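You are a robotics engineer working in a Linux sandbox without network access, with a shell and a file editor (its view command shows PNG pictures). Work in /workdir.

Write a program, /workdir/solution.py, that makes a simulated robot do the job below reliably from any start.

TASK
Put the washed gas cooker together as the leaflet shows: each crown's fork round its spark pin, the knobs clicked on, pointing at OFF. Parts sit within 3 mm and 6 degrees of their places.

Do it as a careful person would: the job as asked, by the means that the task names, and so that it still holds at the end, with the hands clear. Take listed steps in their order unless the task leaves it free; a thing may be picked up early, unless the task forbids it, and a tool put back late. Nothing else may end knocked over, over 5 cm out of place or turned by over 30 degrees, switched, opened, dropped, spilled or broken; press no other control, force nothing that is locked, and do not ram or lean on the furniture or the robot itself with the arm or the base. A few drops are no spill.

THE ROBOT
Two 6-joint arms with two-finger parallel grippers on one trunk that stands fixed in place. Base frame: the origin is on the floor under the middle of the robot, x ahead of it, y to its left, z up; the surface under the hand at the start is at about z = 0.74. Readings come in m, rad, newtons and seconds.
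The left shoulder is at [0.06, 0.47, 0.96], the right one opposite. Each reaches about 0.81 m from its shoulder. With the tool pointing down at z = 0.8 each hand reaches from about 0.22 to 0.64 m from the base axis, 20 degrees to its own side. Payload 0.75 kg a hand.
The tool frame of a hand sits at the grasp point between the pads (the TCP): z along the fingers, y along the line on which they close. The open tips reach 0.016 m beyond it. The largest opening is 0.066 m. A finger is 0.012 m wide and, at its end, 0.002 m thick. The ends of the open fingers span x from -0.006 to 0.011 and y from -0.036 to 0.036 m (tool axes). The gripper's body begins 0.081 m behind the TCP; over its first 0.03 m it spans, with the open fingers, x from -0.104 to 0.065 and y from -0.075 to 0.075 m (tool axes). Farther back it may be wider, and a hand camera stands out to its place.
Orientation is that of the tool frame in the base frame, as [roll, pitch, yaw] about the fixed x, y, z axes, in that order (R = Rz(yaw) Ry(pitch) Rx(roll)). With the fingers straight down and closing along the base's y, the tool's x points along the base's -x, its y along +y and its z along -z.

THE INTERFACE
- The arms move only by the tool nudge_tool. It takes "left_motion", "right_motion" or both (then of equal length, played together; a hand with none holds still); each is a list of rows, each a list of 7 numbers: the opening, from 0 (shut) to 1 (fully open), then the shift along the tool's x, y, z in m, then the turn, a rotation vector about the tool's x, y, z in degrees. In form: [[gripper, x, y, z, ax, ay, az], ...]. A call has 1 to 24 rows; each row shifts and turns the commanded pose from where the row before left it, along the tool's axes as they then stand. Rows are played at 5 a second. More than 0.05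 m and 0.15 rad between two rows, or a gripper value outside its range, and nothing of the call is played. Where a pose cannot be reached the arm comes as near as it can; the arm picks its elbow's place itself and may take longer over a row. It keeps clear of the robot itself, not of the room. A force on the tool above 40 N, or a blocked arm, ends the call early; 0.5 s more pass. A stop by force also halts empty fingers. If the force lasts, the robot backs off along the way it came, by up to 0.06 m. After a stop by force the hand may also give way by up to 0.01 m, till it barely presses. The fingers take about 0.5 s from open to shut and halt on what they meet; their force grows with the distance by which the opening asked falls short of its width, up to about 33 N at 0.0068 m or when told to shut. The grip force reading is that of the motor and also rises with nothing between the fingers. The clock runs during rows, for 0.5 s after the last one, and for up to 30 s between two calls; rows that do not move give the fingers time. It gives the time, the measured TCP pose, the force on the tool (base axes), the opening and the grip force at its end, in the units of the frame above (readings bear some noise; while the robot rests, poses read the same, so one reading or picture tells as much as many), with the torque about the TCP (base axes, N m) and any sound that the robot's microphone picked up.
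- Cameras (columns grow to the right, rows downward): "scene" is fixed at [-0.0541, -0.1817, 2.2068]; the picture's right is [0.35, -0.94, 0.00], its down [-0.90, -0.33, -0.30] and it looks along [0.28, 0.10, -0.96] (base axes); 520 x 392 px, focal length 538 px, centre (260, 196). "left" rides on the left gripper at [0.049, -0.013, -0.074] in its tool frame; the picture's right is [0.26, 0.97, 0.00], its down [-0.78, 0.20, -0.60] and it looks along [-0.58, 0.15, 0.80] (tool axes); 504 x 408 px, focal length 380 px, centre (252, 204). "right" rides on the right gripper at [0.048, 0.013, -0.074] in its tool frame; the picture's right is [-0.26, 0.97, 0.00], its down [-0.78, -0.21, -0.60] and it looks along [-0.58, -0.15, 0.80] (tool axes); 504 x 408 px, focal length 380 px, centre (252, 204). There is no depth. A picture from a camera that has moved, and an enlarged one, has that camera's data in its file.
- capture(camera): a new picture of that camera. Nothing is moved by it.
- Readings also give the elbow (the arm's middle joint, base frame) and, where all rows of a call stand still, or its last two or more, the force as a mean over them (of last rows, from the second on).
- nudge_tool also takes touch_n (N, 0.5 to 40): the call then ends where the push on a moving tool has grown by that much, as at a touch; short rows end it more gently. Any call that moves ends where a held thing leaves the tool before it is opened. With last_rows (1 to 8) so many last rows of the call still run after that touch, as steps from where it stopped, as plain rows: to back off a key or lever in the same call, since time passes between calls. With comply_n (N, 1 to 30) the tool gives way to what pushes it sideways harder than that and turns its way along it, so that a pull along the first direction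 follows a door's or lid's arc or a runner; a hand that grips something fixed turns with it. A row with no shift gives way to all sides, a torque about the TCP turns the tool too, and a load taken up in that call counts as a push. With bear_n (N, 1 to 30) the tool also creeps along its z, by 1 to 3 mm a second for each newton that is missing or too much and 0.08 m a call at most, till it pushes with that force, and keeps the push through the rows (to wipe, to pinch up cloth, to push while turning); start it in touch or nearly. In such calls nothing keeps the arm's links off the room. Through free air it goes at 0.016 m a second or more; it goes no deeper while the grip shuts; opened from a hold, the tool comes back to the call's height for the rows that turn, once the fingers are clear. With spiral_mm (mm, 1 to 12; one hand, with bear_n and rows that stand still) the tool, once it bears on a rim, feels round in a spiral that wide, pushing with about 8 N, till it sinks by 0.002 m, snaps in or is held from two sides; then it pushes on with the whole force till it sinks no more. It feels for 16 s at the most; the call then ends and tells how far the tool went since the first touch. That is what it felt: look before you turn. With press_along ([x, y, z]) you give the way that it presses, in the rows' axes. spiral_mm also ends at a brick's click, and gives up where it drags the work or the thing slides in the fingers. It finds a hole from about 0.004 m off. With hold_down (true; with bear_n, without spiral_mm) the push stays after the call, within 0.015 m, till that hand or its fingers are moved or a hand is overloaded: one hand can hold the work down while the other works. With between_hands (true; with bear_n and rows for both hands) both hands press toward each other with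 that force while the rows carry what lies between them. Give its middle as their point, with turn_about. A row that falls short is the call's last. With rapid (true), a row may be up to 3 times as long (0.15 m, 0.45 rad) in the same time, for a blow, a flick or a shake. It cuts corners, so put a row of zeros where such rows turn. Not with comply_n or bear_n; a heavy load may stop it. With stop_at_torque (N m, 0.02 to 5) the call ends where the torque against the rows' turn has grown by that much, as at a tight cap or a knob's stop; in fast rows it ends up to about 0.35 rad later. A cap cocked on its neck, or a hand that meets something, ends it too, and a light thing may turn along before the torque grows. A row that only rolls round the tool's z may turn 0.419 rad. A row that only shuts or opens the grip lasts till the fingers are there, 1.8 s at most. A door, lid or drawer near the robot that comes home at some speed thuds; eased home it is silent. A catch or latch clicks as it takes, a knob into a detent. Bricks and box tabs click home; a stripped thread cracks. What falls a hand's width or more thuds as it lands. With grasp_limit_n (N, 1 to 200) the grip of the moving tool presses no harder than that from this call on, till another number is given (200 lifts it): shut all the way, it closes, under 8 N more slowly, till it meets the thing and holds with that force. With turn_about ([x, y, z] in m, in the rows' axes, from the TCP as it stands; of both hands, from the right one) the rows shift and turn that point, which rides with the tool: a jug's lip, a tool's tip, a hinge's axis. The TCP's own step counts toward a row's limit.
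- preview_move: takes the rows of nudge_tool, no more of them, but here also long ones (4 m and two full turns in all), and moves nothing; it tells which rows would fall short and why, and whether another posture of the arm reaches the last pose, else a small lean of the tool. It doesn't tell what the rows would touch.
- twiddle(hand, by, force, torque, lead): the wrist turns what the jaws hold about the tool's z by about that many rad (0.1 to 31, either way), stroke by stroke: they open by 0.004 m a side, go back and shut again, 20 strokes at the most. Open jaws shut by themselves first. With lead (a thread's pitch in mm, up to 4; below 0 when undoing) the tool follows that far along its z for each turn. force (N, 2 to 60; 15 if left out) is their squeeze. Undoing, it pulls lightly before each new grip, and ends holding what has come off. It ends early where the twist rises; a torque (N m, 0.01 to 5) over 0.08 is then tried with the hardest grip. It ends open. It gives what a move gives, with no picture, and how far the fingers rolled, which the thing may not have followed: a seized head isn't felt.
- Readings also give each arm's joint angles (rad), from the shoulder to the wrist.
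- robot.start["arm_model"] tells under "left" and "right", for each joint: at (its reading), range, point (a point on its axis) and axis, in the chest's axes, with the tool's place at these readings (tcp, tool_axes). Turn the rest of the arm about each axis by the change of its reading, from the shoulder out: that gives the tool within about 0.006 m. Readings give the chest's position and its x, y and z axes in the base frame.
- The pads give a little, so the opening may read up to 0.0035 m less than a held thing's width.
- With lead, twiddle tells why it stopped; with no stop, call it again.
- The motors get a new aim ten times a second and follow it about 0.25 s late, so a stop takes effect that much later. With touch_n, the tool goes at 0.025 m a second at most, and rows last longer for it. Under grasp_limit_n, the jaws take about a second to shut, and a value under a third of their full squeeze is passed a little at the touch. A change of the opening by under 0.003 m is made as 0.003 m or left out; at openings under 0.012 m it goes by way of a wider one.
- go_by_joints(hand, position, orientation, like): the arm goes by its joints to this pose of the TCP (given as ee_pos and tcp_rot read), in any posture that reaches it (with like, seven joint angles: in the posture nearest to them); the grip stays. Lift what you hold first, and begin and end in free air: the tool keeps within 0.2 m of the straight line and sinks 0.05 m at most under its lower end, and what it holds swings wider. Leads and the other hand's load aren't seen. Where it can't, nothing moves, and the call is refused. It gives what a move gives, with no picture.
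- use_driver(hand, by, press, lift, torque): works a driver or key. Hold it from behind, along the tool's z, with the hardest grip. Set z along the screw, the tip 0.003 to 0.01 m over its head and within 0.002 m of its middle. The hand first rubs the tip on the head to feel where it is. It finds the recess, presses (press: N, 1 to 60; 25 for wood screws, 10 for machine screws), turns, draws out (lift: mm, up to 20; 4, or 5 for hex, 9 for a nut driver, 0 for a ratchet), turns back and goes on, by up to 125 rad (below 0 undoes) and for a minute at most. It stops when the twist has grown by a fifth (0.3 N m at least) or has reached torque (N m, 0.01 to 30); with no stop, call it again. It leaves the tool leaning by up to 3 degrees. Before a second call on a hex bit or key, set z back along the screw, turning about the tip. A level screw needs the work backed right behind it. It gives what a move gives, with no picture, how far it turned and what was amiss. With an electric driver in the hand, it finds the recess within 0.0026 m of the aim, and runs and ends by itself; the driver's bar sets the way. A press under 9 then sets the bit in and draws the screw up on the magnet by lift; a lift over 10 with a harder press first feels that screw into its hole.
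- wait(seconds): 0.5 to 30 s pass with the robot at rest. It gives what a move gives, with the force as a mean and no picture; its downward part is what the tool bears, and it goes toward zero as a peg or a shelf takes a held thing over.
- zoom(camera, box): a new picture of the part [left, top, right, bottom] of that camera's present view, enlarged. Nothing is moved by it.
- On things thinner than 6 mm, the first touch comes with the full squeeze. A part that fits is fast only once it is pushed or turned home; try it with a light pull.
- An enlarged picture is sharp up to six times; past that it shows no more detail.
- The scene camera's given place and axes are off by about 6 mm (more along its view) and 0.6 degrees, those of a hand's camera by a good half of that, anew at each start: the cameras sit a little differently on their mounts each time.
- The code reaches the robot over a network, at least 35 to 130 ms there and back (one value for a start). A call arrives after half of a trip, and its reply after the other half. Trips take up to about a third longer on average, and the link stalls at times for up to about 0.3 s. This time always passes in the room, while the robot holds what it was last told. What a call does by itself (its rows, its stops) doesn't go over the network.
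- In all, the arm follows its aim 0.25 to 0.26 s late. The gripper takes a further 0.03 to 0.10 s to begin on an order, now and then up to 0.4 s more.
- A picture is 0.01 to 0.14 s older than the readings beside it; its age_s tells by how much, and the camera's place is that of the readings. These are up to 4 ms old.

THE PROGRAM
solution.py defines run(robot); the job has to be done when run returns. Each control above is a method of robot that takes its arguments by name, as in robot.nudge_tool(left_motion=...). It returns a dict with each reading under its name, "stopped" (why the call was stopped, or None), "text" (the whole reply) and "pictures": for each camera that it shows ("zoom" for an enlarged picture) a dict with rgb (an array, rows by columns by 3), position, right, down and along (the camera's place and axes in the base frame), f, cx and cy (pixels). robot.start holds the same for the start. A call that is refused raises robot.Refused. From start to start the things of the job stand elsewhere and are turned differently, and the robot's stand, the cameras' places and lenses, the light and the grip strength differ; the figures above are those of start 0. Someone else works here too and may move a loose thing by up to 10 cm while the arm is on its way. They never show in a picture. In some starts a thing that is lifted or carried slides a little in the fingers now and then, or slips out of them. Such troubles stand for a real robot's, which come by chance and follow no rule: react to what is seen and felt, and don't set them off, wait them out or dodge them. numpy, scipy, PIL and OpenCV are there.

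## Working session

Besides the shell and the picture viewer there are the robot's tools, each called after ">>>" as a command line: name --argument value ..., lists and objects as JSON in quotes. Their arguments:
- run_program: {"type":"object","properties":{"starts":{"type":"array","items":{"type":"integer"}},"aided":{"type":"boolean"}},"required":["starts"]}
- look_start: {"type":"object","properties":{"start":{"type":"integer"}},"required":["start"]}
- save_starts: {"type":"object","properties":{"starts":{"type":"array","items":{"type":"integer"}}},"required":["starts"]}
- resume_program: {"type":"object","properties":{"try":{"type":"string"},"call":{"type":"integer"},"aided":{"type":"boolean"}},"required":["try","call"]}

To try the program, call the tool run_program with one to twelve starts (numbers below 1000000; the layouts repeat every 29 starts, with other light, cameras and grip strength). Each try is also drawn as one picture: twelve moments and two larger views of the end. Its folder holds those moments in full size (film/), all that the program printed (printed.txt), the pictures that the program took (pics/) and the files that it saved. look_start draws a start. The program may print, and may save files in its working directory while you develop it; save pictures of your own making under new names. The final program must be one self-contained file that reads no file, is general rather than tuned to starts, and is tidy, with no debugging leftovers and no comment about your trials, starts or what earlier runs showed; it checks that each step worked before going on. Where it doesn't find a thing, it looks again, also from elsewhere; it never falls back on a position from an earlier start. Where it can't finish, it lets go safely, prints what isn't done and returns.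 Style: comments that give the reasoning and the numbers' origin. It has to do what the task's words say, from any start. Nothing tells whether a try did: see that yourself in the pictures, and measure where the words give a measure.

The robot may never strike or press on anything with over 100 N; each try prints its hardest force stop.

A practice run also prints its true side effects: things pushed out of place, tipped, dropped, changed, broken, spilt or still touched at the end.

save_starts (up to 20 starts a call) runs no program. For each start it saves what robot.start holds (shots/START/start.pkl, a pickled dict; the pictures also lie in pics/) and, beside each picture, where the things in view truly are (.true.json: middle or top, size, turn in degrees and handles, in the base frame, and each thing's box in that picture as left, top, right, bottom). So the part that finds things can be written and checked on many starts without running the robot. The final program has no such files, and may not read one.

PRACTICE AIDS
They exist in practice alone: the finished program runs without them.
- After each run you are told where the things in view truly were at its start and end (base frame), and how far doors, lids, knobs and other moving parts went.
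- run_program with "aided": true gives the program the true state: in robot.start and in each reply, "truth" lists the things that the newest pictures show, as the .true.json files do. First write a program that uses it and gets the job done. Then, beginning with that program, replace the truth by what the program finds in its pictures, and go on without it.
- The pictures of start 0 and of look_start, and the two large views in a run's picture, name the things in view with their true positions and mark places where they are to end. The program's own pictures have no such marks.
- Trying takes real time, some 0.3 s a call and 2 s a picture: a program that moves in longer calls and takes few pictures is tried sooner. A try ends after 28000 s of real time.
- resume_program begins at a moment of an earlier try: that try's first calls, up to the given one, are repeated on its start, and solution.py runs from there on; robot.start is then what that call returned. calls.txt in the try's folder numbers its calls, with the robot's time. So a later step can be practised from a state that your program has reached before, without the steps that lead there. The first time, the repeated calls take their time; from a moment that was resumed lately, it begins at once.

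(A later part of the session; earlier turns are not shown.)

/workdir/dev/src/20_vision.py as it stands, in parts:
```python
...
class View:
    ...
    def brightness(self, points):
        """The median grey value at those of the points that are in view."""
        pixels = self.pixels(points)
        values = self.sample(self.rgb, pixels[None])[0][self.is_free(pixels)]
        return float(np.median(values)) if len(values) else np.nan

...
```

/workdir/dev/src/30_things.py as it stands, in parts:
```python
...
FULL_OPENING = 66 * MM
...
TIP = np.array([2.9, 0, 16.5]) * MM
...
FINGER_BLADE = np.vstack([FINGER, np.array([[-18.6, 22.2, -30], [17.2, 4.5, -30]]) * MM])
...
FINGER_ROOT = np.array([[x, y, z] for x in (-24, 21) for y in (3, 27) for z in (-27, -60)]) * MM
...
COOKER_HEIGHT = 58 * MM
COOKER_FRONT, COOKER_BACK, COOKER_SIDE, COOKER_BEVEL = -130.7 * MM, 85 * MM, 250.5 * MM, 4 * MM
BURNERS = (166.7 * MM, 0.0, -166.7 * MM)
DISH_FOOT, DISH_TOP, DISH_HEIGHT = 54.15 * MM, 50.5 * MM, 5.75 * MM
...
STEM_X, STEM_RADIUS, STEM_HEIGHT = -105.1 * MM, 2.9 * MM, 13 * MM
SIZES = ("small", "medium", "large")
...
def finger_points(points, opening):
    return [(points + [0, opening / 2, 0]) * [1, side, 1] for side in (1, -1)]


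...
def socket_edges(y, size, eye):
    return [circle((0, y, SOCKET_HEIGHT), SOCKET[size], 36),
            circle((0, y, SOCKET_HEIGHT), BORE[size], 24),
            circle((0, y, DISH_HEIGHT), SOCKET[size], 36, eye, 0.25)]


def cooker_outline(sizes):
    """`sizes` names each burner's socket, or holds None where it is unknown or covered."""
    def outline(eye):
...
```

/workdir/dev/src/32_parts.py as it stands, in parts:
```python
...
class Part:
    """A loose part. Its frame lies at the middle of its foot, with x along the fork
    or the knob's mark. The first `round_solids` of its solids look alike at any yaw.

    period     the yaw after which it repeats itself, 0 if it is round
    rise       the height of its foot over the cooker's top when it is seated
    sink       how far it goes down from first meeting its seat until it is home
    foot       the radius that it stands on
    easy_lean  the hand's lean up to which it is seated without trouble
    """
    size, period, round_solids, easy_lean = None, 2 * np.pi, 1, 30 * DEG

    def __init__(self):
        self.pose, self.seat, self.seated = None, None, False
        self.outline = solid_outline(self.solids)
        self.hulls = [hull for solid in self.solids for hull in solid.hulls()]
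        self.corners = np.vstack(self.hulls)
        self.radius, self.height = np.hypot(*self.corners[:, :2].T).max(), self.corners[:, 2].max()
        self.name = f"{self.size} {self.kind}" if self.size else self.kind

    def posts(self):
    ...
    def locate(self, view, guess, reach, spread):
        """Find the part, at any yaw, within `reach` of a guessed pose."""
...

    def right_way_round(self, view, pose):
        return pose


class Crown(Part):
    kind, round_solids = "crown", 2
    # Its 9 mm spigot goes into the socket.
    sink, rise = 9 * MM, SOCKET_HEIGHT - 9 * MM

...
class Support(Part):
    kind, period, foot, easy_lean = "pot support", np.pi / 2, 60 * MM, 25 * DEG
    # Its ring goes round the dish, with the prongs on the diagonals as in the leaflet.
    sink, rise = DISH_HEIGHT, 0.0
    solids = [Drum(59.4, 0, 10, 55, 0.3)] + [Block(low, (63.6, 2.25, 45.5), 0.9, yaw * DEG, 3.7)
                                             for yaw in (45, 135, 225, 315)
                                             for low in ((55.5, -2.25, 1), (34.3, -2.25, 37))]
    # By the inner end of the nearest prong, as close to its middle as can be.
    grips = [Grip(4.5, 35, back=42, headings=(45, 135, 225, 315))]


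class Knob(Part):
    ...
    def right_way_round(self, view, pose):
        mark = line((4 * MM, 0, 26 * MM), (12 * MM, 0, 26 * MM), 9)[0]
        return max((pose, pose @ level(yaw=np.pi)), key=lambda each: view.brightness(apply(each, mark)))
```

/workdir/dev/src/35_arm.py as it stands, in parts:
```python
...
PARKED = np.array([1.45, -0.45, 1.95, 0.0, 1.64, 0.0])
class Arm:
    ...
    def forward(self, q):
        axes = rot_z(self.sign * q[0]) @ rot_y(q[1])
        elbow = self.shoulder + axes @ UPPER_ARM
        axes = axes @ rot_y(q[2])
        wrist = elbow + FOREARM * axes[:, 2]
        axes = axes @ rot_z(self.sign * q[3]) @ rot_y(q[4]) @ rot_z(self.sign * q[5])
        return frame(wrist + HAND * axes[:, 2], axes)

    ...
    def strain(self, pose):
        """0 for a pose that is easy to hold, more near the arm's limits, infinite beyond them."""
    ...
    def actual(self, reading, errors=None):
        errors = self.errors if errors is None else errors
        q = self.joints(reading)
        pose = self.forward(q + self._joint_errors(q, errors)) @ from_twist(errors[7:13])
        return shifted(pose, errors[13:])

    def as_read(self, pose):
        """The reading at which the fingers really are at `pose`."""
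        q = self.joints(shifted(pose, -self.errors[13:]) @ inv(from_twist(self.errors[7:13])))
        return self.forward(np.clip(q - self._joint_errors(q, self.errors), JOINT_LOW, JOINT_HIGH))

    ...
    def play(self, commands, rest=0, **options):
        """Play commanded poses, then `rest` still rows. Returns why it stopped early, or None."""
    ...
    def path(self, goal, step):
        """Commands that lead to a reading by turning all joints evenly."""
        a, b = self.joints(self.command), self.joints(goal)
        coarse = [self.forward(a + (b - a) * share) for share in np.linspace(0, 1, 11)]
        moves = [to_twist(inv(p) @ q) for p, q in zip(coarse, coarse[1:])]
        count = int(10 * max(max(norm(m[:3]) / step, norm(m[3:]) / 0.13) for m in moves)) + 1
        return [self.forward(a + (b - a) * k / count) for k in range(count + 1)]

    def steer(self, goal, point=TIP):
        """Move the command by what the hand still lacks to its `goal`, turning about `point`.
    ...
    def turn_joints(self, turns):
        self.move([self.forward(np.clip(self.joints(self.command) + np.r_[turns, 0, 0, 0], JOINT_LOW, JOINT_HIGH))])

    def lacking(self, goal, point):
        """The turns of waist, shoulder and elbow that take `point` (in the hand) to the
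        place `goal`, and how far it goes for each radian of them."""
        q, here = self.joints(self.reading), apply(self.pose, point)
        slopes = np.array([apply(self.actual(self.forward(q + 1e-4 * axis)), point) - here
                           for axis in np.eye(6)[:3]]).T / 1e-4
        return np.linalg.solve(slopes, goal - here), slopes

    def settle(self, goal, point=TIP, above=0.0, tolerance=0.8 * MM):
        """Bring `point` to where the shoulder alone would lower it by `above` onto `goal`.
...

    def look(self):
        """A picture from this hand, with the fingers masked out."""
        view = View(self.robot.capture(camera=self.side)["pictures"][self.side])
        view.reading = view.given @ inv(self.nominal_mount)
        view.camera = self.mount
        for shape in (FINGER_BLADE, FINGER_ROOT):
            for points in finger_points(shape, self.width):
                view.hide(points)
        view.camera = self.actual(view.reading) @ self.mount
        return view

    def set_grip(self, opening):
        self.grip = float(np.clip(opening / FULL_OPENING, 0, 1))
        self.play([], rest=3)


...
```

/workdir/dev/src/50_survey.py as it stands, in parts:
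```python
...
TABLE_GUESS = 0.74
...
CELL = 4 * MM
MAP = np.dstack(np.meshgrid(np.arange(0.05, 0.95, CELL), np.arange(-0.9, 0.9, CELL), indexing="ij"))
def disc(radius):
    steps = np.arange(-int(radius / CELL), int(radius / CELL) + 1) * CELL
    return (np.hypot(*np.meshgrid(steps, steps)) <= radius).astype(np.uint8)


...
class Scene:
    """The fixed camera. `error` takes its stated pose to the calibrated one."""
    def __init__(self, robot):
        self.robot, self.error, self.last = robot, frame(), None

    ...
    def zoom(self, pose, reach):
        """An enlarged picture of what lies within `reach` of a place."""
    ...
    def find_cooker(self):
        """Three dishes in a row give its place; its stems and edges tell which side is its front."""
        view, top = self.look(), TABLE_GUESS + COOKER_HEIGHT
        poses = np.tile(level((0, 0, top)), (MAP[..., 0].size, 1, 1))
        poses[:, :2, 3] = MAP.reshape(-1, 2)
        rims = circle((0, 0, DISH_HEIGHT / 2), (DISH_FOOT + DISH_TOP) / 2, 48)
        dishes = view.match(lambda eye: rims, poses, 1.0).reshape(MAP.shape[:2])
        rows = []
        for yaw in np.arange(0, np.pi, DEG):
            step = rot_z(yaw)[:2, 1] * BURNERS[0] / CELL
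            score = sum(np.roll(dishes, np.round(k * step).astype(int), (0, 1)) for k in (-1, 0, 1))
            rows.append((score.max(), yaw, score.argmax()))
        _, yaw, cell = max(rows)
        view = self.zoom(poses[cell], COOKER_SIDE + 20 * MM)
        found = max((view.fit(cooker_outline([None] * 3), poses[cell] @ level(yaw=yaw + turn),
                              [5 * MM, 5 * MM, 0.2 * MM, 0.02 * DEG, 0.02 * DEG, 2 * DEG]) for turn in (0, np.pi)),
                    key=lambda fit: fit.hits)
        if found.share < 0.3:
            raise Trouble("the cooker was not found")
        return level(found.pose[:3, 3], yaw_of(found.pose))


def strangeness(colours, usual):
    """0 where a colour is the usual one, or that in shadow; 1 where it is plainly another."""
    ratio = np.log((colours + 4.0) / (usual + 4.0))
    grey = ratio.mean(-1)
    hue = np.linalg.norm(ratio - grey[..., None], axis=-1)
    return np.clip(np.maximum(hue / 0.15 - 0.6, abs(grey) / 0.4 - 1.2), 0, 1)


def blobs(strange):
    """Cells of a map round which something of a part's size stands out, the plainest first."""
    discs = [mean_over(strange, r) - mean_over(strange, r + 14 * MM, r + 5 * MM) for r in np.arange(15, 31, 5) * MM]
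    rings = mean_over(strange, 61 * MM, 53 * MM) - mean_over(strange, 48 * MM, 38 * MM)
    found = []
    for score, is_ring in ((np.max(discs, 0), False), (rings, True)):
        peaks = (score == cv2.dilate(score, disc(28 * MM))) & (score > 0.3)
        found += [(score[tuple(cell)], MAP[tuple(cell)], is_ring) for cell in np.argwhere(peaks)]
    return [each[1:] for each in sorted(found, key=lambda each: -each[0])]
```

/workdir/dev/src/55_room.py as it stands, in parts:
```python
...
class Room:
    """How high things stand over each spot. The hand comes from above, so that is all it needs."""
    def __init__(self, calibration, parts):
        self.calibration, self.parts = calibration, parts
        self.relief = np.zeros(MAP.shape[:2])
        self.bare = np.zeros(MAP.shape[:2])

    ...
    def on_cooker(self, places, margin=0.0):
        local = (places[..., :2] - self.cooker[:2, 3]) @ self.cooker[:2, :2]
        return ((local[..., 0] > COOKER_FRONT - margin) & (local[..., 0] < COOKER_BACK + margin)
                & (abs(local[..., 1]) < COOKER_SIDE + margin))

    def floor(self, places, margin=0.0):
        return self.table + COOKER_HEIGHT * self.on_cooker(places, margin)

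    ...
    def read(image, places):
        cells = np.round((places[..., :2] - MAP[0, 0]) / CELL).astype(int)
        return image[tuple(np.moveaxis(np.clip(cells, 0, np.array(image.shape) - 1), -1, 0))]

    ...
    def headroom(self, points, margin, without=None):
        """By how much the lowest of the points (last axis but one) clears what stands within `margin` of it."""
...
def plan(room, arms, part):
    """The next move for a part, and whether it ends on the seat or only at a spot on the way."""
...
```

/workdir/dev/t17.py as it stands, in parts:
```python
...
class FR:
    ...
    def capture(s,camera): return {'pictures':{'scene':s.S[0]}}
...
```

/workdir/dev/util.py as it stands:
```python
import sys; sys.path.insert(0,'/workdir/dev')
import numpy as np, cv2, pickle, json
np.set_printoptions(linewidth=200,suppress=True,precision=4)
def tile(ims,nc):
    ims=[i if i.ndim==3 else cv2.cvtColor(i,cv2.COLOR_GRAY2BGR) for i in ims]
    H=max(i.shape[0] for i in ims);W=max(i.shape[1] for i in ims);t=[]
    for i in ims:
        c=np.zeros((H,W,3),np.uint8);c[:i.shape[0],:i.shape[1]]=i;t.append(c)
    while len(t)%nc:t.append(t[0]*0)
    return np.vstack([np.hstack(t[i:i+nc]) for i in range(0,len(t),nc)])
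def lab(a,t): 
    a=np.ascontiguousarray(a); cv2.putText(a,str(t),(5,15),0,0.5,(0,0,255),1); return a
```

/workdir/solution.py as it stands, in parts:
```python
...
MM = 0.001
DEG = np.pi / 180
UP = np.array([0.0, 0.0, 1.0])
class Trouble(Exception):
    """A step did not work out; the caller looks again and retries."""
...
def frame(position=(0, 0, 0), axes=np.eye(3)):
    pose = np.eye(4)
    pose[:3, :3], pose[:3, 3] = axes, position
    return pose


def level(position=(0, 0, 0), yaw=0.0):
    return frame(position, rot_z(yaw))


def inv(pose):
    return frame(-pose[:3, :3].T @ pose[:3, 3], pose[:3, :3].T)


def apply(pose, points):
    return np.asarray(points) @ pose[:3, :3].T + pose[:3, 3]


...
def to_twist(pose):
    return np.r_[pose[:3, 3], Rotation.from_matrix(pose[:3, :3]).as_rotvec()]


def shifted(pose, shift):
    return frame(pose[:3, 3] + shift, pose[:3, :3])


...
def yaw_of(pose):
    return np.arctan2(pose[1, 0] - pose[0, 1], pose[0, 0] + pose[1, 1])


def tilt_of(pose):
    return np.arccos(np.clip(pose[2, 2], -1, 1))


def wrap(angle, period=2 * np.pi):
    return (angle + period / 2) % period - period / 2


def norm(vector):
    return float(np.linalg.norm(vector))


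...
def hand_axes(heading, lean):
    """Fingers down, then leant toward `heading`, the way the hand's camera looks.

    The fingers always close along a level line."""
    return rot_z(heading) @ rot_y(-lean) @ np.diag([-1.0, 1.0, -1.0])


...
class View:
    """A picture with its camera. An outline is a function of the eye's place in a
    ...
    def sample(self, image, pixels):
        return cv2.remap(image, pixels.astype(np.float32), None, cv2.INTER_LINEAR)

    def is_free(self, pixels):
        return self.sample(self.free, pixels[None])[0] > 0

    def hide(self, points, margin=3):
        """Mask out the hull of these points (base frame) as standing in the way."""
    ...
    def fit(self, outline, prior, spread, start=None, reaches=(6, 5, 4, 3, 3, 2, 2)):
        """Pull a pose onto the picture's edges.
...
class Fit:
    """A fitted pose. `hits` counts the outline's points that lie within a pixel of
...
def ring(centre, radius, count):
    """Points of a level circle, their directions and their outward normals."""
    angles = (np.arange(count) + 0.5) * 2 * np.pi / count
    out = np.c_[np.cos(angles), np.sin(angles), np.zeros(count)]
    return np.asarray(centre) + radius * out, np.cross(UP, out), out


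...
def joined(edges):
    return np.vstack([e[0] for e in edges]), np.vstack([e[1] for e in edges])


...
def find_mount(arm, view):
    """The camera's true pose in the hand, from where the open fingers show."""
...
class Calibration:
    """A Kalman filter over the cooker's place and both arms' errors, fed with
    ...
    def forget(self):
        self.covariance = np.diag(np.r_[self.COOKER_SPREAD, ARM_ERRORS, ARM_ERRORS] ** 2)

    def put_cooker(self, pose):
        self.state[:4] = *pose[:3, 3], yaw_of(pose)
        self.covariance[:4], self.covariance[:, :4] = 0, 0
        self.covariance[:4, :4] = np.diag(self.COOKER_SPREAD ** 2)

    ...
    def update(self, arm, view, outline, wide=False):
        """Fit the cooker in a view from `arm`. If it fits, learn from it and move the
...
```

View /workdir/dev/a.png

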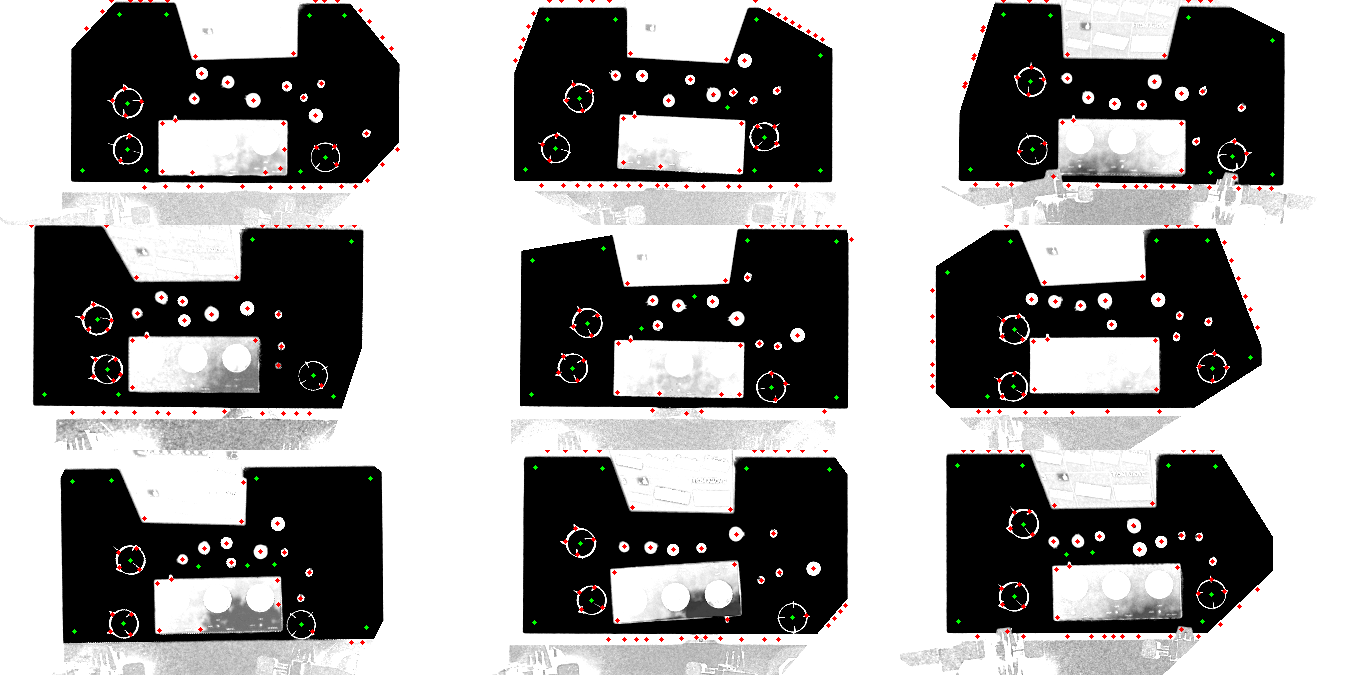

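```bash
cd /workdir; cat > dev/src/60_hand.py <<'EOF'
# ---------------------------------------------------------------- taking and putting

# The hand hangs up to 2 cm under its command, and trails it in curves.
CLEARANCE, BERTH = 30 * MM, 25 * MM
# From here in the grasp's frame the camera sees a part whole, beyond the fingertips.
VIEWPOINT = frame((10 * MM, 0, -55 * MM))
# How far a part may be from where it is expected: standing on a flat top, anyhow, and in the fingers.
STANDING = np.r_[5 * MM, 5 * MM, 2 * MM, 0.5 * DEG, 0.5 * DEG, 5 * DEG]
ANYHOW = np.r_[5 * MM, 5 * MM, 5 * MM, 8 * DEG, 8 * DEG, 8 * DEG]
GRIPPED = np.r_[2 * MM, 2 * MM, 2 * MM, 3 * DEG, 3 * DEG, 3 * DEG]


class Hand(Arm):
    """An arm at work in the room. `part` is what it holds, and `held` that part's pose in the hand."""

    def __init__(self, robot, side):
        super().__init__(robot, side)
        self.room, self.part, self.held, self.parked = None, None, None, False

    def travel(self, goal):
        """Take the hand to a pose: straight up, low over what stands between, and straight down."""
        points = self.hull(self.width)
        if self.part:
            points = np.vstack([points, apply(self.held, self.part.corners)])
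        poses = [self.actual(command) for command in self.path(self.as_read(goal), 40 * MM)]
        lifts = CLEARANCE - self.room.headroom(np.array([apply(pose, points) for pose in poses]), BERTH, self.part)
        # The arm trails by more than a row, so it rises two rows early and sinks two rows late.
        over = [self.as_read(shifted(pose, UP * max(0, *lifts[max(0, k - 2):k + 3]))) for k, pose in enumerate(poses)]
        self.parked = False
        self.move(over[:1] * 2 + over + over[-1:] * 2 + [self.as_read(goal)])

    def park(self):
        if not self.parked:
            self.travel(self.actual(self.forward(PARKED)))
            self.parked = True

    def find(self, part, reach):
        """Measure a part that stands within `reach` of where it is thought to be."""
        view = self.look()
        found = part.locate(view, part.pose, reach, STANDING)
        note('find', part, found, part.pose, view)  #DBG
        if found.share < part.plain:
            raise Trouble("it is not where it was")
        part.pose = level(found.pose[:3, 3], yaw_of(part.pose) + part.turn_from(part.pose, found.pose))

    def take(self, part, move):
        """Close on a part that has just been measured, and lift it a little."""
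        for height in (25 * MM, 0):
            grasp = part.pose @ move.grasp
            self.steer(shifted(grasp, UP * (height + 8 * MM)))
            self.settle(apply(grasp, TIP) + UP * height, above=6 * MM, tolerance=1.2 * MM)
            if height:
                self.find(part, 4 * MM)
        self.lower(apply(grasp, TIP), TIP)
        say('  at grasp', T6(inv(grasp) @ self.pose), 'tip', (apply(self.pose, TIP) - apply(grasp, TIP)) / MM)  #DBG
        held = inv(self.pose) @ part.pose
        self.set_grip(0)
        say('  width', round(self.width / MM, 1), move.grip.width / MM)  #DBG
        # The pads give by up to 3.5 mm.
        if not move.grip.width - 3.7 * MM < self.width < move.grip.width + 3 * MM:
            raise Trouble("the fingers did not close on it")
        # Closing centres it between the fingers.
        self.part, self.held = part, shifted(held, (0, -held[1, 3], 0))
        self.move([shifted(self.command, UP * height) for height in np.arange(10, 41, 10) * MM])
        self.look_at_load()

    def look_at_load(self):
        """Measure the part in the fingers. Returns the view, with that part masked out."""
        view = self.look()
        camera, view.camera = view.camera, self.mount
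        found = view.fit(self.part.outline, self.held, GRIPPED, reaches=(8, 6, 5, 4, 3, 3, 2, 2))
        note('held', self.part, found, self.held, view)  #DBG
        if found.share < 0.7 * self.part.plain:
            raise Trouble("it is not seen in the fingers")
        self.held = found.pose
        for hull in self.part.hulls:
            view.hide(apply(self.held, hull))
        view.camera = camera
        return view

    def sight_cooker(self, view, without):
        """The cooker's pose as this arm would have to reckon it just now."""
        for part in self.room.parts:
            if part is not without and part.pose is not None and self.room.on_cooker(part.pose[:3, 3]):
                for hull in part.hulls:
                    view.hide(apply(part.pose, hull), 5)
        found = self.room.calibration.update(self, view, cooker_outline(self.room.sizes))
        cooker = self.actual(view.reading) @ self.mount @ inv(view.camera) @ self.room.cooker
        note('cooker', None, Fit(self.room.cooker, 0, found.hits, found.share), cooker, view, cooker_outline(self.room.sizes))  #DBG
        return cooker

    def lower(self, goal, point):
        """Let `point` down to the height of `goal` with the shoulder alone. Returns what is left."""
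        for _ in range(6):
            left = apply(self.pose, point)[2] - goal[2]
            if left < 0.7 * MM:
                break
            self.turn_joints((0, -min(left, 4 * MM) / self.lacking(goal, point)[1][2, 1], 0))
            say('    lower', (apply(self.pose, point) - goal) / MM, self.force)  #DBG
        return apply(self.pose, point)[2] - goal[2]

    def bring(self, target, height):
        """Hold the part level, `height` over a pose."""
        self.steer(shifted(target, UP * height) @ inv(self.held), self.held[:3, 3])

    def let_go(self, opening):
        """Open, and draw back to where the part can be seen."""
        part = self.part
        part.pose, self.part = self.pose @ self.held, None
        self.set_grip(opening)
        pose = self.pose
        self.move([shifted(self.command, UP * height) for height in np.arange(10, 41, 10) * MM])
        self.steer(shifted(pose @ frame((10 * MM, 0, -25 * MM)), UP * 30 * MM))

    def set_down(self, target, opening):
        self.travel(shifted(target, UP * 35 * MM) @ inv(self.held))
        self.look_at_load()
        self.bring(target, 8 * MM)
        self.lower(target[:3, 3], self.held[:3, 3])
        self.let_go(opening)

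    def seat(self, move):
        part = self.part
        home = part.home @ level(yaw=yaw_of(move.target) - yaw_of(part.seat))
        self.travel(shifted(move.target, UP * (part.sink + 35 * MM)) @ inv(self.held))
        for height in (18 * MM, 9 * MM):
            target = self.sight_cooker(self.look_at_load(), part) @ home
            self.bring(target, part.sink + height)
        mouth = target[:3, 3] + UP * part.sink
        self.settle(mouth, self.held[:3, 3], 7 * MM)
        target = self.sight_cooker(self.look_at_load(), part) @ home
        mouth = target[:3, 3] + UP * part.sink
        self.settle(mouth, self.held[:3, 3], 7 * MM)
        say('  hover', T6(inv(target) @ self.pose @ self.held))  #DBG
        left = self.lower(mouth - UP * 3 * MM, self.held[:3, 3])
        say('  mouth', left / MM, T6(inv(target) @ self.pose @ self.held))  #DBG
        down = (-self.pose[2, :3]).tolist()
        if left > 2 * MM and part.kind != "pot support":
            self.play([], rest=24, bear_n=8, spiral_mm=4, press_along=down)
            say('  spiral', self.reply['text'][-400:], T6(inv(target) @ self.pose @ self.held))  #DBG
        if part.kind == "knob":
            self.play([], rest=24, bear_n=28, press_along=down)
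            say('  press', self.reply['text'][-400:], T6(inv(target) @ self.pose @ self.held))  #DBG
        else:
            for _ in range(3):
                left = (self.pose @ self.held)[2, 3] - target[2, 3]
                if left > MM:
                    self.move([shifted(self.command, -UP * min(left, 4 * MM))])
                    say('    sink', T6(inv(target) @ self.pose @ self.held), self.force)  #DBG
        self.let_go(move.grip.opening)

    def check(self, part):
        """Measure a part that has been put on its seat against the cooker."""
        view = self.look()
        found = part.locate(view, part.pose, 4 * MM, ANYHOW)
        note('check', part, found, part.pose, view)  #DBG
        if found.share < part.plain:
            raise Trouble("it is not seen on its seat")
        for hull in part.hulls:
            view.hide(apply(found.pose, hull))
        part.pose = self.room.cooker @ inv(self.sight_cooker(view, part)) @ found.pose
        off = inv(part.seat) @ part.pose
        say('  OFF SEAT', T6(off)[:5], part.turn_from(part.seat, part.pose) / DEG)  #DBG
        part.seated = (norm(off[:3, 3]) < 2.5 * MM and tilt_of(off) < 4 * DEG
                       and abs(part.turn_from(part.seat, part.pose)) < 4.5 * DEG)


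EOF
cat > dev/src/70_job.py <<'EOF'
# ---------------------------------------------------------------- the job

# Views of the cooker that tell an arm's errors apart: how far to the arm's own side of the
# cooker's middle, from how far, and the hand's turn and lean in degrees.
CALIBRATION_VIEWS = ((0.12, 0.2, 0, -10), (0.15, 0.14, 0, 0), (0.15, 0.14, -80, 0),
                     (0.15, 0.14, 80, 0), (0.0, 0.14, 0, 20), (0.08, 0.12, -30, 0))


class Job:
    def __init__(self, robot):
        self.hands = [Hand(robot, side) for side in ("left", "right")]
        self.scene, self.calibration = Scene(robot), Calibration(self.hands)
        self.calibration.put_cooker(level((0, 0, TABLE_GUESS + COOKER_HEIGHT)))
        self.parts = ([kind(size) for kind in (Crown, Cap) for size in SIZES]
                      + [kind() for kind in (Support, Knob) for _ in BURNERS])
        self.room = Room(self.calibration, self.parts)
        for hand in self.hands:
            hand.room = self.room

    def park(self, but=None):
        for hand in self.hands:
            if hand is not but:
                hand.park()

    def calibration_views(self, hand):
        self.park(but=hand)
        mounts, views = [], []
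        for aside, distance, turn, lean in CALIBRATION_VIEWS:
            aim = apply(self.room.cooker, (-30 * MM, 0, 0))
            aim[1] = np.clip(aim[1] - hand.sign * aside, -0.3, 0.3)
            heading = np.arctan2(*(aim - hand.shoulder)[1::-1]) + hand.sign * turn * DEG
            for more in range(0, 40, 5):
                axes = hand_axes(heading, (lean + more) * DEG)
                pose = frame(aim - axes @ (-0.3 * distance, 0, distance - 30 * MM), axes)
                if np.isfinite(hand.strain(pose)):
                    hand.travel(pose)
                    views.append(hand.picture())
                    mounts.append(find_mount(hand, views[-1]))
                    break
        say('  mounts', [(round(m.share, 2), (m.pose[:3, 3] / MM).round(1).tolist()) for m in mounts])  #DBG
        hand.mount = max(mounts, key=lambda fit: fit.hits).pose
        return [hand.prepared(view) for view in views]

    def calibrate(self):
        self.park()
        cooker = self.scene.find_cooker()
        self.calibration.put_cooker(cooker)
        views = [(hand, k, view) for hand in self.hands for k, view in enumerate(self.calibration_views(hand))]
        for hand, k, view in views:
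            self.calibration.update(hand, view, cooker_outline(self.room.sizes), wide=k < 4)
        # Each burner has the socket whose rims fit best, and no two are alike.
        hits = np.array([[sum(view.fit(lambda eye: joined(socket_edges(y, size, eye)), self.room.cooker,
                                       [0.5 * MM] * 3 + [1e-4] * 3, reaches=(3, 2, 2)).hits for _, _, view in views)
                          for size in SIZES] for y in BURNERS])
        order = max(itertools.permutations(range(3)), key=lambda order: hits[range(3), order].sum())
        self.room.sizes = [SIZES[k] for k in order]
        # A second pass starts near the answer, and has the sockets to go by.
        self.calibration.forget()
        fits = [self.calibration.update(hand, view, cooker_outline(self.room.sizes)) for hand, _, view in views]
        say('  sizes', self.room.sizes, hits.round().tolist(), [round(f.share, 2) for f in fits])  #DBG
        self.scene.error = self.room.cooker @ inv(cooker) @ self.scene.error

    def survey(self):
        """Find every part that is not seated with the fixed camera."""
        self.park()
        candidates = self.scene.map(self.room)
        missing = [part for part in self.parts if not part.seated]
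        for part in missing:
            part.pose = None
        for place, is_ring in candidates:
            if any(part.pose is not None and norm(part.pose[:2, 3] - place) < 25 * MM
                   for part in self.parts if isinstance(part, Support) == is_ring):
                continue
            likely = {part.name: part for part in missing if isinstance(part, Support) == is_ring}
            if likely:
                guess = level((*place, self.room.floor(place)))
                view = self.scene.zoom(guess, 85 * MM)
                fits = {part: part.locate(view, guess, 12 * MM, STANDING * (1, 1, 0.2, 0.2, 0.2, 1)) for part in likely.values()}
                tones = {part: view.brightness(apply(fits[part].pose, ring(UP * part.height, 0.8 * part.solids[0].radius, 24)[0])) for part in fits}
                say('  blob', place.round(3).tolist(), [(p.name[0] + p.name[-3:], round(f.share, 2), round(f.hits), round(tones[p])) for p, f in fits.items()])  #DBG
                keep('zoom', view, guess)  #DBG
                fitting = [part for part in fits if fits[part].share > part.plain and (tones[part] > 55) == isinstance(part, Crown)]
                if fitting:
                    part = max(fitting, key=lambda part: fits[part].share)
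                    part.pose = level(fits[part].pose[:3, 3], yaw_of(fits[part].pose))
                    note('scene', part, fits[part], guess, view)  #DBG
                    missing.remove(part)

    def assign(self, parts):
        """Crowns and caps go by size; supports and knobs to the places in their own order from right to left."""
        sides = sorted(BURNERS, key=lambda y: apply(self.room.cooker, (0, y, 0))[1])
        for part, side in zip(sorted(parts, key=lambda part: part.pose[1, 3]), sides):
            y = BURNERS[self.room.sizes.index(part.size)] if part.size else side
            part.home = level((STEM_X * isinstance(part, Knob), y, part.rise))
            if isinstance(part, Cap):
                crown = next(each for each in self.parts if isinstance(each, Crown) and each.size == part.size)
                part.home[:2, 3] = apply(inv(self.room.cooker), crown.pose[:3, 3])[:2]

    def advance(self, part):
        """Take a part one move nearer to its seat."""
        part.seat = self.room.cooker @ part.home
        move, final = plan(self.room, self.hands, part)
        hand = move.arm
        say(part.name, hand.side, 'final' if final else 'relay', f'cost {move.cost:.1f} lean {np.arccos(-move.grasp[2, 2]) / DEG:.0f} grip {part.grips.index(move.grip)} t={hand.reply["time"]:.0f}')  #DBG
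        self.park(but=hand)
        hand.grip = move.grip.opening / FULL_OPENING
        hand.travel(part.pose @ move.grasp @ VIEWPOINT)
        hand.find(part, 20 * MM)
        hand.take(part, move)
        if final:
            hand.seat(move)
            hand.check(part)
        else:
            hand.set_down(move.target, move.grip.opening)
            hand.find(part, 8 * MM)

    def run(self):
        self.calibrate()
        self.survey()
        for kind in (Crown, Cap, Support, Knob):
            parts = [part for part in self.parts if isinstance(part, kind)]
            self.assign(parts)
            for part in parts:
                for _ in range(3):
                    if not part.seated:
                        self.advance(part)
        self.park()


def run(robot):
    Job(robot).run()
EOF
python - <<'EOF'
import re
p='dev/src/35_arm.py'; s=open(p).read()
old=s[s.index("    def look(self):"):s.index("    def set_grip")]
new='''    def picture(self):
        return View(self.robot.capture(camera=self.side)["pictures"][self.side])

    def look(self):
        return self.prepared(self.picture())

    def prepared(self, view):
        """A view from this hand, with its camera put right and the fingers masked out."""
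        view.reading = view.given @ inv(self.nominal_mount)
        view.camera = self.mount
        for shape in (FINGER_BLADE, FINGER_ROOT):
            for points in finger_points(shape, self.width):
                view.hide(points)
        view.camera = self.actual(view.reading) @ self.mount
        return view

'''
open(p,'w').write(s.replace(old,new))
p='dev/src/32_parts.py'; s=open(p).read()
s=s.replace('''    easy_lean  the hand's lean up to which it is seated without trouble
    """
    size, period, round_solids, easy_lean = None, 2 * np.pi, 1, 30 * DEG
''','''    easy_lean  the hand's lean up to which it is seated without trouble
    plain      the share of its outline that must fit for it to count as seen
    """
    size, period, round_solids, easy_lean, plain = None, 2 * np.pi, 1, 30 * DEG, 0.4
''')
s=s.replace("self.pose, self.seat, self.seated = None, None, False","self.pose, self.home, self.seat, self.seated = None, None, None, False")
s=s.replace('''    def right_way_round(self, view, pose):
        return pose

''','''    def right_way_round(self, view, pose):
        return pose

    def turn_from(self, a, b):
        """The least yaw that takes the part from one pose to looking as in another."""
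        return wrap(yaw_of(b) - yaw_of(a), self.period) if self.period else 0.0

''',1)
open(p,'w').write(s)
p='dev/src/55_room.py'; s=open(p).read()
s=s.replace("self.calibration, self.parts = calibration, parts\n","self.calibration, self.parts, self.sizes = calibration, parts, [None] * 3\n")
open(p,'w').write(s)
p='dev/src/50_survey.py'; s=open(p).read()
s=s.replace("self.robot, self.error, self.last = robot, frame(), None","self.robot, self.error, self.last, self.first = robot, frame(), None, None")
s=s.replace('''        return level(found.pose[:3, 3], yaw_of(found.pose))

''','''        return level(found.pose[:3, 3], yaw_of(found.pose))

    def map(self, room):
        """Enter the bare table and what stands behind it in the room's maps. Returns places where parts may be."""
        view = self.look()
        pixels = view.pixels(np.dstack([MAP, room.floor(MAP) + 10 * MM]))
        colours, seen = view.sample(view.rgb, pixels), view.sample(view.free, pixels) > 0
        view.hide(apply(room.cooker, COOKER_BOX), 1)
        cooker = seen & (view.sample(view.free, pixels) == 0)
        table = np.median(colours[room.on_cooker(MAP, 0.15) & seen & ~cooker], 0)
        # The cooker is compared with how it looked while bare.
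        self.first = colours / table if self.first is None else self.first
        strange = np.maximum(strangeness(colours, table * np.where(cooker[..., None], self.first, 1)), ~seen)
        # No part is wider than 7 cm but for the supports' thin rings.
        foreign = cv2.morphologyEx(np.uint8(strange > 0.5), cv2.MORPH_OPEN, disc(36 * MM))
        foreign = cv2.dilate(foreign & ~cooker, disc(12 * MM))
        room.bare = CELL * cv2.distanceTransform(1 - foreign, cv2.DIST_L2, 3)
        # The leaflet leans back at 70 degrees; whatever else lies beyond the bare table is taken for the same.
        room.relief = np.minimum(np.tan(70 * DEG) * CELL * np.cumsum(foreign * (MAP[..., 0] > room.cooker[0, 3] + 0.1), 0), 0.3)
        keep('map', strange, foreign, room.relief)  #DBG
        return [each for each in blobs(strange) if not room.read(foreign, each[0])]

''',1)
open(p,'w').write(s)
p='dev/src/30_things.py'; s=open(p).read()
s=s.replace("BURNERS = (","COOKER_BOX = np.array(list(itertools.product((COOKER_FRONT, COOKER_BACK), (-COOKER_SIDE, COOKER_SIDE), (-COOKER_HEIGHT, 0))))\nBURNERS = (",1)
open(p,'w').write(s)
EOF
cat > dev/dbg.py <<'EOF'
# ---- dev harness
import pickle, time as _time, os as _os, traceback as _tb
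np.set_printoptions(linewidth=250,suppress=True,precision=1)
_LOG=open('log.txt','w'); _KEEP=[]; _N=[0]; _R=[None]
def T6(p): return to_twist(p)*[1e3,1e3,1e3,57.3,57.3,57.3]
def say(*a):
    print(*[round(x,2) if isinstance(x,float) else x for x in a],file=_LOG,flush=True)
def keep(tag,*a):
    _KEEP.append((tag,[dict(rgb=x.rgb,f=x.f,centre=x.centre,camera=x.camera,given=x.given,free=np.packbits(x.free),reading=getattr(x,'reading',None)) if isinstance(x,View) else x for x in a]))
def note(tag,part,found,prior,view,outline=None):
    _N[0]+=1; outline=outline or part.outline
    say(f'  [{_N[0]}/c{_R[0].n}] {tag} {part.name if part else ""} share {found.share:.2f} hits {found.hits:.0f}',T6(inv(prior)@found.pose))
    a=(255*(view.rgb[:,:,::-1]/255.)**.6).astype(np.uint8); a=np.ascontiguousarray(a); a[view.free==0]//=np.array([1,1,2],np.uint8)
    P,_=outline(apply(inv(found.pose),view.camera[:3,3])); uv=view.pixels(apply(found.pose,P))
    for u in np.round(uv[view.is_free(uv)]).astype(int): a[u[1],u[0]]=(0,0,255)
    cv2.putText(a,f'{_N[0]} {tag} {found.share:.2f}',(5,15),0,0.5,(0,0,255),1); cv2.imwrite(f'o{_N[0]:03d}.jpg',a,[1,93])
    keep(tag,_N[0],part.name if part else None,found.pose,prior,view,_R[0].truth)
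class Spy:
    def __init__(s,r): s.r=r; s.start=r.start; s.Refused=r.Refused; s.n=0; s.truth=None; _R[0]=s
    def __getattr__(s,name):
        def f(**k):
            s.n+=1; o=getattr(s.r,name)(**k); s.truth=o.get('truth',s.truth)
            if o.get('stopped'): say('   STOP',s.n,o['stopped'],o.get('time'))
            if o.get('sound') or o.get('sounds'): say('   SOUND',s.n,o.get('sound'),o.get('sounds'))
            return o
        return f
_run=run
def run(robot):
    t=_time.time()
    try: _run(Spy(robot))
    except Exception:
        say(_tb.format_exc()); print(_tb.format_exc()[-600:])
    say('calls',_R[0].n,'real',round(_time.time()-t))
    pickle.dump(_KEEP,open('keep.pkl','wb'))
EOF
cat > dev/build.sh <<'EOF'
#!/bin/bash
cd /workdir
if [ "$1" = final ]; then cat dev/src/*.py | grep -v '#DBG$' > solution.py; else cat dev/src/*.py dev/dbg.py "$@" > solution.py; fi
python -m py_compile solution.py && wc -l solution.py
EOF
chmod +x dev/build.sh; dev/build.sh
```

```text
1431 solution.py
```

>>> run_program --starts '[0]' --aided true

```text
start 0: the program ran to its end; ended at 141 s after 84 calls; force stops 0; side effects: none; picture: runs/013_start0/film.png
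truly, at the start (base frame, m): table-top gas cooker middle [0.358, 0.0, 0.781], turned -90.0 degrees; large flame crown middle [0.544, -0.109, 0.75], turned -22.0 degrees; large flame cap middle [0.485, -0.363, 0.746], turned 89.0 degrees; round pot support middle [0.346, 0.387, 0.763], turned 28.0 degrees; small flame crown middle [0.551, 0.121, 0.75], turned -80.0 degrees; small flame cap middle [0.601, -0.247, 0.746], turned -162.0 degrees; round pot support middle [0.531, 0.388, 0.763], turned -135.0 degrees; medium flame crown middle [0.611, -0.009, 0.75], turned 31.0 degrees; medium flame cap middle [0.651, 0.092, 0.746], turned -85.0 degrees; round pot support middle [0.319, -0.402, 0.763], turned 3.0 degrees; gas knob middle [0.612, -0.384, 0.753], turned -3.0 degrees; gas knob middle [0.415, -0.566, 0.753], turned 19.0 degrees; gas knob middle [0.556, -0.315, 0.753], turned 49.0 degrees
truly, at the end (base frame, m): table-top gas cooker middle [0.358, 0.0, 0.781], turned -90.0 degrees; large flame crown middle [0.544, -0.109, 0.75], turned -22.0 degrees; large flame cap middle [0.485, -0.363, 0.746], turned 89.0 degrees; round pot support middle [0.346, 0.387, 0.763], turned 28.0 degrees; small flame crown middle [0.376, -0.001, 0.815], turned -89.0 degrees; small flame cap middle [0.601, -0.247, 0.746], turned -162.0 degrees; round pot support middle [0.531, 0.388, 0.763], turned -135.0 degrees; medium flame crown middle [0.611, -0.009, 0.75], turned 31.0 degrees; medium flame cap middle [0.651, 0.092, 0.746], turned -85.0 degrees; round pot support middle [0.319, -0.402, 0.763], turned 3.0 degrees; gas knob middle [0.612, -0.384, 0.753], turned -3.0 degrees; gas knob middle [0.415, -0.566, 0.753], turned 19.0 degrees; gas knob middle [0.556, -0.315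, 0.753], turned 49.0 degrees; leaflet middle [0.808, -0.074, 0.873], turned -88.0 degrees
line 494, in <lambda>
    pose = max(turned, key=lambda each: view.match(keys, [each], blur)[0])
                                        ~~~~~~~~~~^^^^^^^^^^^^^^^^^^^^
  File "solution.py", line 177, in match
    got = self.sample(self.fields[blur], pixels)
  File "solution.py", line 136, in sample
    return cv2.remap(image, pixels.astype(np.float32), None, cv2.INTER_LINEAR)
           ~~~~~~~~~^^^^^^^^^^^^^^^^^^^^^^^^^^^^^^^^^^^^^^^^^^^^^^^^^^^^^^^^^^
cv2.error: OpenCV(4.12.0) /io/opencv/modules/imgproc/src/imgwarp.cpp:1703: error: (-215:Assertion failed) !_map1.empty() in function 'remap'
```

```bash
cd /workdir/runs/013_start0; cat log.txt | cut -c1-330; cat > /workdir/dev/ov.py <<'EOF'
import sys,cv2,glob; sys.path.insert(0,'/workdir/dev')
from util import *
d=sorted(glob.glob('/workdir/runs/'+sys.argv[1]+'*'))[-1]; ids=[]
for a in sys.argv[3:]:
    ids+=list(range(int(a.split('-')[0]),int(a.split('-')[-1])+1))
cv2.imwrite('/workdir/dev/a.png',tile([cv2.imread(f'{d}/o{i:03d}.jpg') for i in ids],int(sys.argv[2])))
EOF
ls
```

```text
  mounts [(np.float64(0.99), [45.4, -13.6, -77.2]), (np.float64(0.99), [45.3, -13.7, -77.2]), (np.float64(0.99), [45.3, -13.7, -77.2]), (np.float64(0.99), [45.4, -13.9, -77.2]), (np.float64(0.98), [45.3, -13.8, -77.2]), (np.float64(0.95), [45.3, -13.7, -77.3])]
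  mounts [(np.float64(0.99), [48.2, 11.0, -71.8]), (np.float64(0.98), [48.2, 11.1, -71.7]), (np.float64(0.95), [48.3, 11.0, -71.7]), (np.float64(0.97), [48.2, 11.3, -71.7]), (np.float64(0.98), [48.2, 11.0, -71.8]), (np.float64(0.99), [48.2, 11.0, -71.8])]
  sizes ['large', 'small', 'medium'] [[159.0, 142.0, 172.0], [341.0, 189.0, 158.0], [110.0, 134.0, 65.0]] [np.float64(0.8), np.float64(0.74), np.float64(0.72), np.float64(0.75), np.float64(0.75), np.float64(0.7), np.float64(0.81), np.float64(0.73), np.float64(0.76), np.float64(0.85), np.float64(0.78), np.float64(0.77)]
  blob [0.494, -0.356] [('sown', np.float64(0.13), 52, 25), ('mown', np.float64(0.13), 53, 24), ('lown', np.float64(0.26), 113, 24), ('scap', np.float64(0.15), 12, 24), ('mcap', np.float64(0.23), 19, 23), ('lcap', np.float64(0.72), 58, 24), ('knob', np.float64(0.16), 25, 22)]
  [1/c34] scene large cap share 0.72 hits 58 [ 1.7 -0.6 -0.3  0.   0.1 -0. ]
  blob [0.61, -0.24] [('sown', np.float64(0.25), 109, 23), ('mown', np.float64(0.15), 65, 43), ('lown', np.float64(0.12), 54, 84), ('scap', np.float64(0.8), 64, 23), ('mcap', np.float64(0.24), 19, 35), ('knob', np.float64(0.19), 30, 24)]
  [2/c35] scene small cap share 0.80 hits 64 [ 0.3  0.8 -0.2  0.   0.1 -0. ]
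  blob [0.654, 0.1] [('sown', np.float64(0.13), 56, 23), ('mown', np.float64(0.27), 116, 24), ('lown', np.float64(0.15), 64, 28), ('mcap', np.float64(0.82), 65, 24), ('knob', np.float64(0.16), 25, 25)]
  [3/c36] scene medium cap share 0.82 hits 65 [ 1.3  0.5 -0.2 -0.   0.1 -0. ]
  blob [0.554, 0.128] [('sown', np.float64(0.64), 269, 110), ('mown', np.float64(0.22), 91, 95), ('lown', np.float64(0.13), 56, 99), ('knob', np.float64(0.28), 48, 88)]
  [4/c37] scene small crown share 0.64 hits 269 [-3.3 -0.7 -0.1  0.   0.  12. ]
  blob [0.566, -0.308] [('mown', np.float64(0.13), 55, 92), ('lown', np.float64(0.13), 55, 98), ('knob', np.float64(0.86), 139, 32)]
  [5/c38] scene knob share 0.86 hits 139 [  1.1   0.1  -0.    0.    0.  140.3]
  blob [0.622, -0.376] [('mown', np.float64(0.15), 65, 91), ('lown', np.float64(0.1), 42, 104), ('knob', np.float64(0.77), 116, 41)]
  [6/c39] scene knob share 0.77 hits 116 [ 1.9  0.6  0.   0.   0.  86.8]
  blob [0.622, -0.004] [('mown', np.float64(0.58), 250, 107), ('lown', np.float64(0.18), 77, 105), ('knob', np.float64(0.34), 54, 92)]
  [7/c40] scene medium crown share 0.58 hits 250 [ -1.2  -1.9  -0.1   0.1   0.  118. ]
  blob [0.43, -0.56] [('lown', np.float64(0.09), 41, 94), ('knob', np.float64(0.87), 141, 34)]
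  [8/c41] scene knob share 0.87 hits 141 [ -0.5  -0.1  -0.    0.    0.  109.3]
  blob [0.554, -0.108] [('lown', np.float64(0.54), 227, 114)]
  [9/c42] scene large crown share 0.54 hits 227 [-3.6  0.4 -0.1  0.   0.  66.4]
  blob [0.53, 0.396] [('port', np.float64(0.63), 199, 102)]
  blob [0.346, 0.392] [('port', np.float64(0.59), 182, 102)]
  blob [0.33, -0.4] [('port', np.float64(0.62), 191, 80)]
  blob [0.258, 0.572] [('port', np.float64(0.06), 17, 134)]
  blob [0.274, -0.648] [('port', np.float64(0.04), 13, 118)]
  blob [0.778, 0.576] [('port', np.float64(0.02), 6, 122)]
  blob [0.886, 0.228] [('port', np.float64(0.08), 23, 112)]
  blob [0.89, -0.328] [('port', np.float64(0.1), 31, 92)]
small crown left final cost 0.3 lean 10 grip 0 t=38
  [10/c52] find small crown share 0.60 hits 240 [ 0.2 -1.9  0.   0.3 -0.  -3. ]
  [11/c56] find small crown share 0.60 hits 210 [-0.5 -0.   0.8 -0.2 -0.4  0.3]
    lower [ 2.6 -1.   4. ] [ 4.5 -3.2  3.1]
    lower [ 2.1 -0.5  2.2] [ 0.  -1.2  3. ]
    lower [ 1.4  0.5 -0.7] [-2.   1.   3.1]
  at grasp [-0.8  1.3  0.8  0.2  0.4 -0.1] tip [ 1.4  0.5 -0.7]
  width 40.6 42.0
  [12/c64] held small crown share 0.48 hits 169 [-0.5  0.6  0.7 -0.1  0.1 -0.2]
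  [13/c66] held small crown share 0.44 hits 153 [ 0.1 -0.1 -0.1 -0.4 -0.2 -0.2]
  [14/c66] cooker  share 0.82 hits 60 [ 0.4 -0.4 -0.1 -0.1  0.2  0. ]
  [15/c68] held small crown share 0.43 hits 151 [ 0.1  0.  -0.   0.2 -0.5  0.2]
  [16/c68] cooker  share 0.82 hits 60 [ 0.3 -0.4 -0.1 -0.1  0.1  0. ]
  [17/c71] held small crown share 0.51 hits 178 [-0.1  0.1  0.1  0.2  0.3 -0.1]
  [18/c71] cooker  share 0.77 hits 52 [ 0.4 -0.6  0.1 -0.1 -0.   0. ]
  hover [ 1.2 -2.2 17.1 -0.3 -0.3  0. ]
    lower [-1.6  0.3  4. ] [-8.6 13.5  0.1]
    lower [-1.7  0.6  2. ] [-7.7 11.   0.8]
    lower [-1.6  0.7  1. ] [-2.9  5.8  3.4]
    lower [-1.8  0.2  0. ] [-4.2  5.8  2.6]
  mouth 0.01 [-1.8  0.2  6.   0.8  0.5 -0. ]
    sink [-1.8  0.2  2.3  0.8  0.5 -0. ] [-0.4  2.1  5.4]
    sink [-1.  -0.5  2.2  0.5  0.3 -0.1] [ 1.  -1.1  9.7]
    sink [-0.9 -0.7  2.1  0.4  0.3  0. ] [ 2.3 -4.6 11.5]
  [19/c82] check small crown share 0.54 hits 209 [ 1.   0.1 -1.1 -0.2 -1.2  0. ]
  [20/c82] cooker  share 0.82 hits 96 [ 0.6 -0.5 -0.4 -0.2  0.2 -0.1]
  OFF SEAT [-0.2  0.9  0.7  0.1 -0.6] 0.02
medium crown left relay cost 11.6 lean 48 grip 0 t=136
Traceback (most recent call last):
  File "solution.py", line 1427, in run
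    try: _run(Spy(robot))
         ~~~~^^^^^^^^^^^^
  File "solution.py", line 1397, in run
    Job(robot).run()
    ~~~~~~~~~~~~~~^^
  File "solution.py", line 1392, in run
    self.advance(part)
    ~~~~~~~~~~~~^^^^^^
  File "solution.py", line 1374, in advance
    hand.find(part, 20 * MM)
    ~~~~~~~~~^^^^^^^^^^^^^^^
  File "solution.py", line 1139, in find
    found = part.locate(view, part.pose, reach, STANDING)
  File "solution.py", line 494, in locate
    pose = max(turned, key=lambda each: view.match(keys, [each], blur)[0])
  File "solution.py", line 494, in <lambda>
    pose = max(turned, key=lambda each: view.match(keys, [each], blur)[0])
                                        ~~~~~~~~~~^^^^^^^^^^^^^^^^^^^^
  File "solution.py", line 177, in match
    got = self.sample(self.fields[blur], pixels)
  File "solution.py", line 136, in sample
    return cv2.remap(image, pixels.astype(np.float32), None, cv2.INTER_LINEAR)
           ~~~~~~~~~^^^^^^^^^^^^^^^^^^^^^^^^^^^^^^^^^^^^^^^^^^^^^^^^^^^^^^^^^^
cv2.error: OpenCV(4.12.0) /io/opencv/modules/imgproc/src/imgwarp.cpp:1703: error: (-215:Assertion failed) !_map1.empty() in function 'remap'


calls 84 real 135
calls.txt
film
film.png
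keep.pkl
log.txt
o001.jpg
o002.jpg
o003.jpg
o004.jpg
o005.jpg
o006.jpg
o007.jpg
o008.jpg
o009.jpg
o010.jpg
o011.jpg
o012.jpg
o013.jpg
o014.jpg
o015.jpg
o016.jpg
o017.jpg
o018.jpg
o019.jpg
o020.jpg
pics
printed.txt
solution.py
```

```bash
cd /workdir; python dev/ov.py 013 3 10-12 17-20 4 5; sed -n 45,90p runs/013_start0/calls.txt | cut -c1-150
```

```text
45 100.9 s zoom
46 101.1 s zoom
47 101.4 s zoom
48 101.6 s zoom
49 101.8 s zoom
50 102.1 s zoom
51 108.1 s nudge_tool
52 108.2 s capture
53 109.6 s nudge_tool
54 110.4 s nudge_tool
55 111.2 s nudge_tool
56 111.3 s capture
57 112.4 s nudge_tool
58 113.2 s nudge_tool
59 114.0 s nudge_tool
60 114.8 s nudge_tool
61 115.6 s nudge_tool
62 117.0 s nudge_tool
63 118.4 s nudge_tool
64 118.5 s capture
65 121.6 s nudge_tool
66 121.7 s capture
67 122.9 s nudge_tool
68 123.0 s capture
69 124.1 s nudge_tool
70 124.9 s nudge_tool
71 125.0 s capture
72 126.0 s nudge_tool
73 126.8 s nudge_tool
74 127.6 s nudge_tool
75 128.4 s nudge_tool
76 129.2 s nudge_tool
77 130.0 s nudge_tool
78 130.8 s nudge_tool
79 133.0 s nudge_tool
80 134.4 s nudge_tool
81 135.8 s nudge_tool
82 135.9 s capture
83 141.1 s nudge_tool
84 141.2 s capture
```

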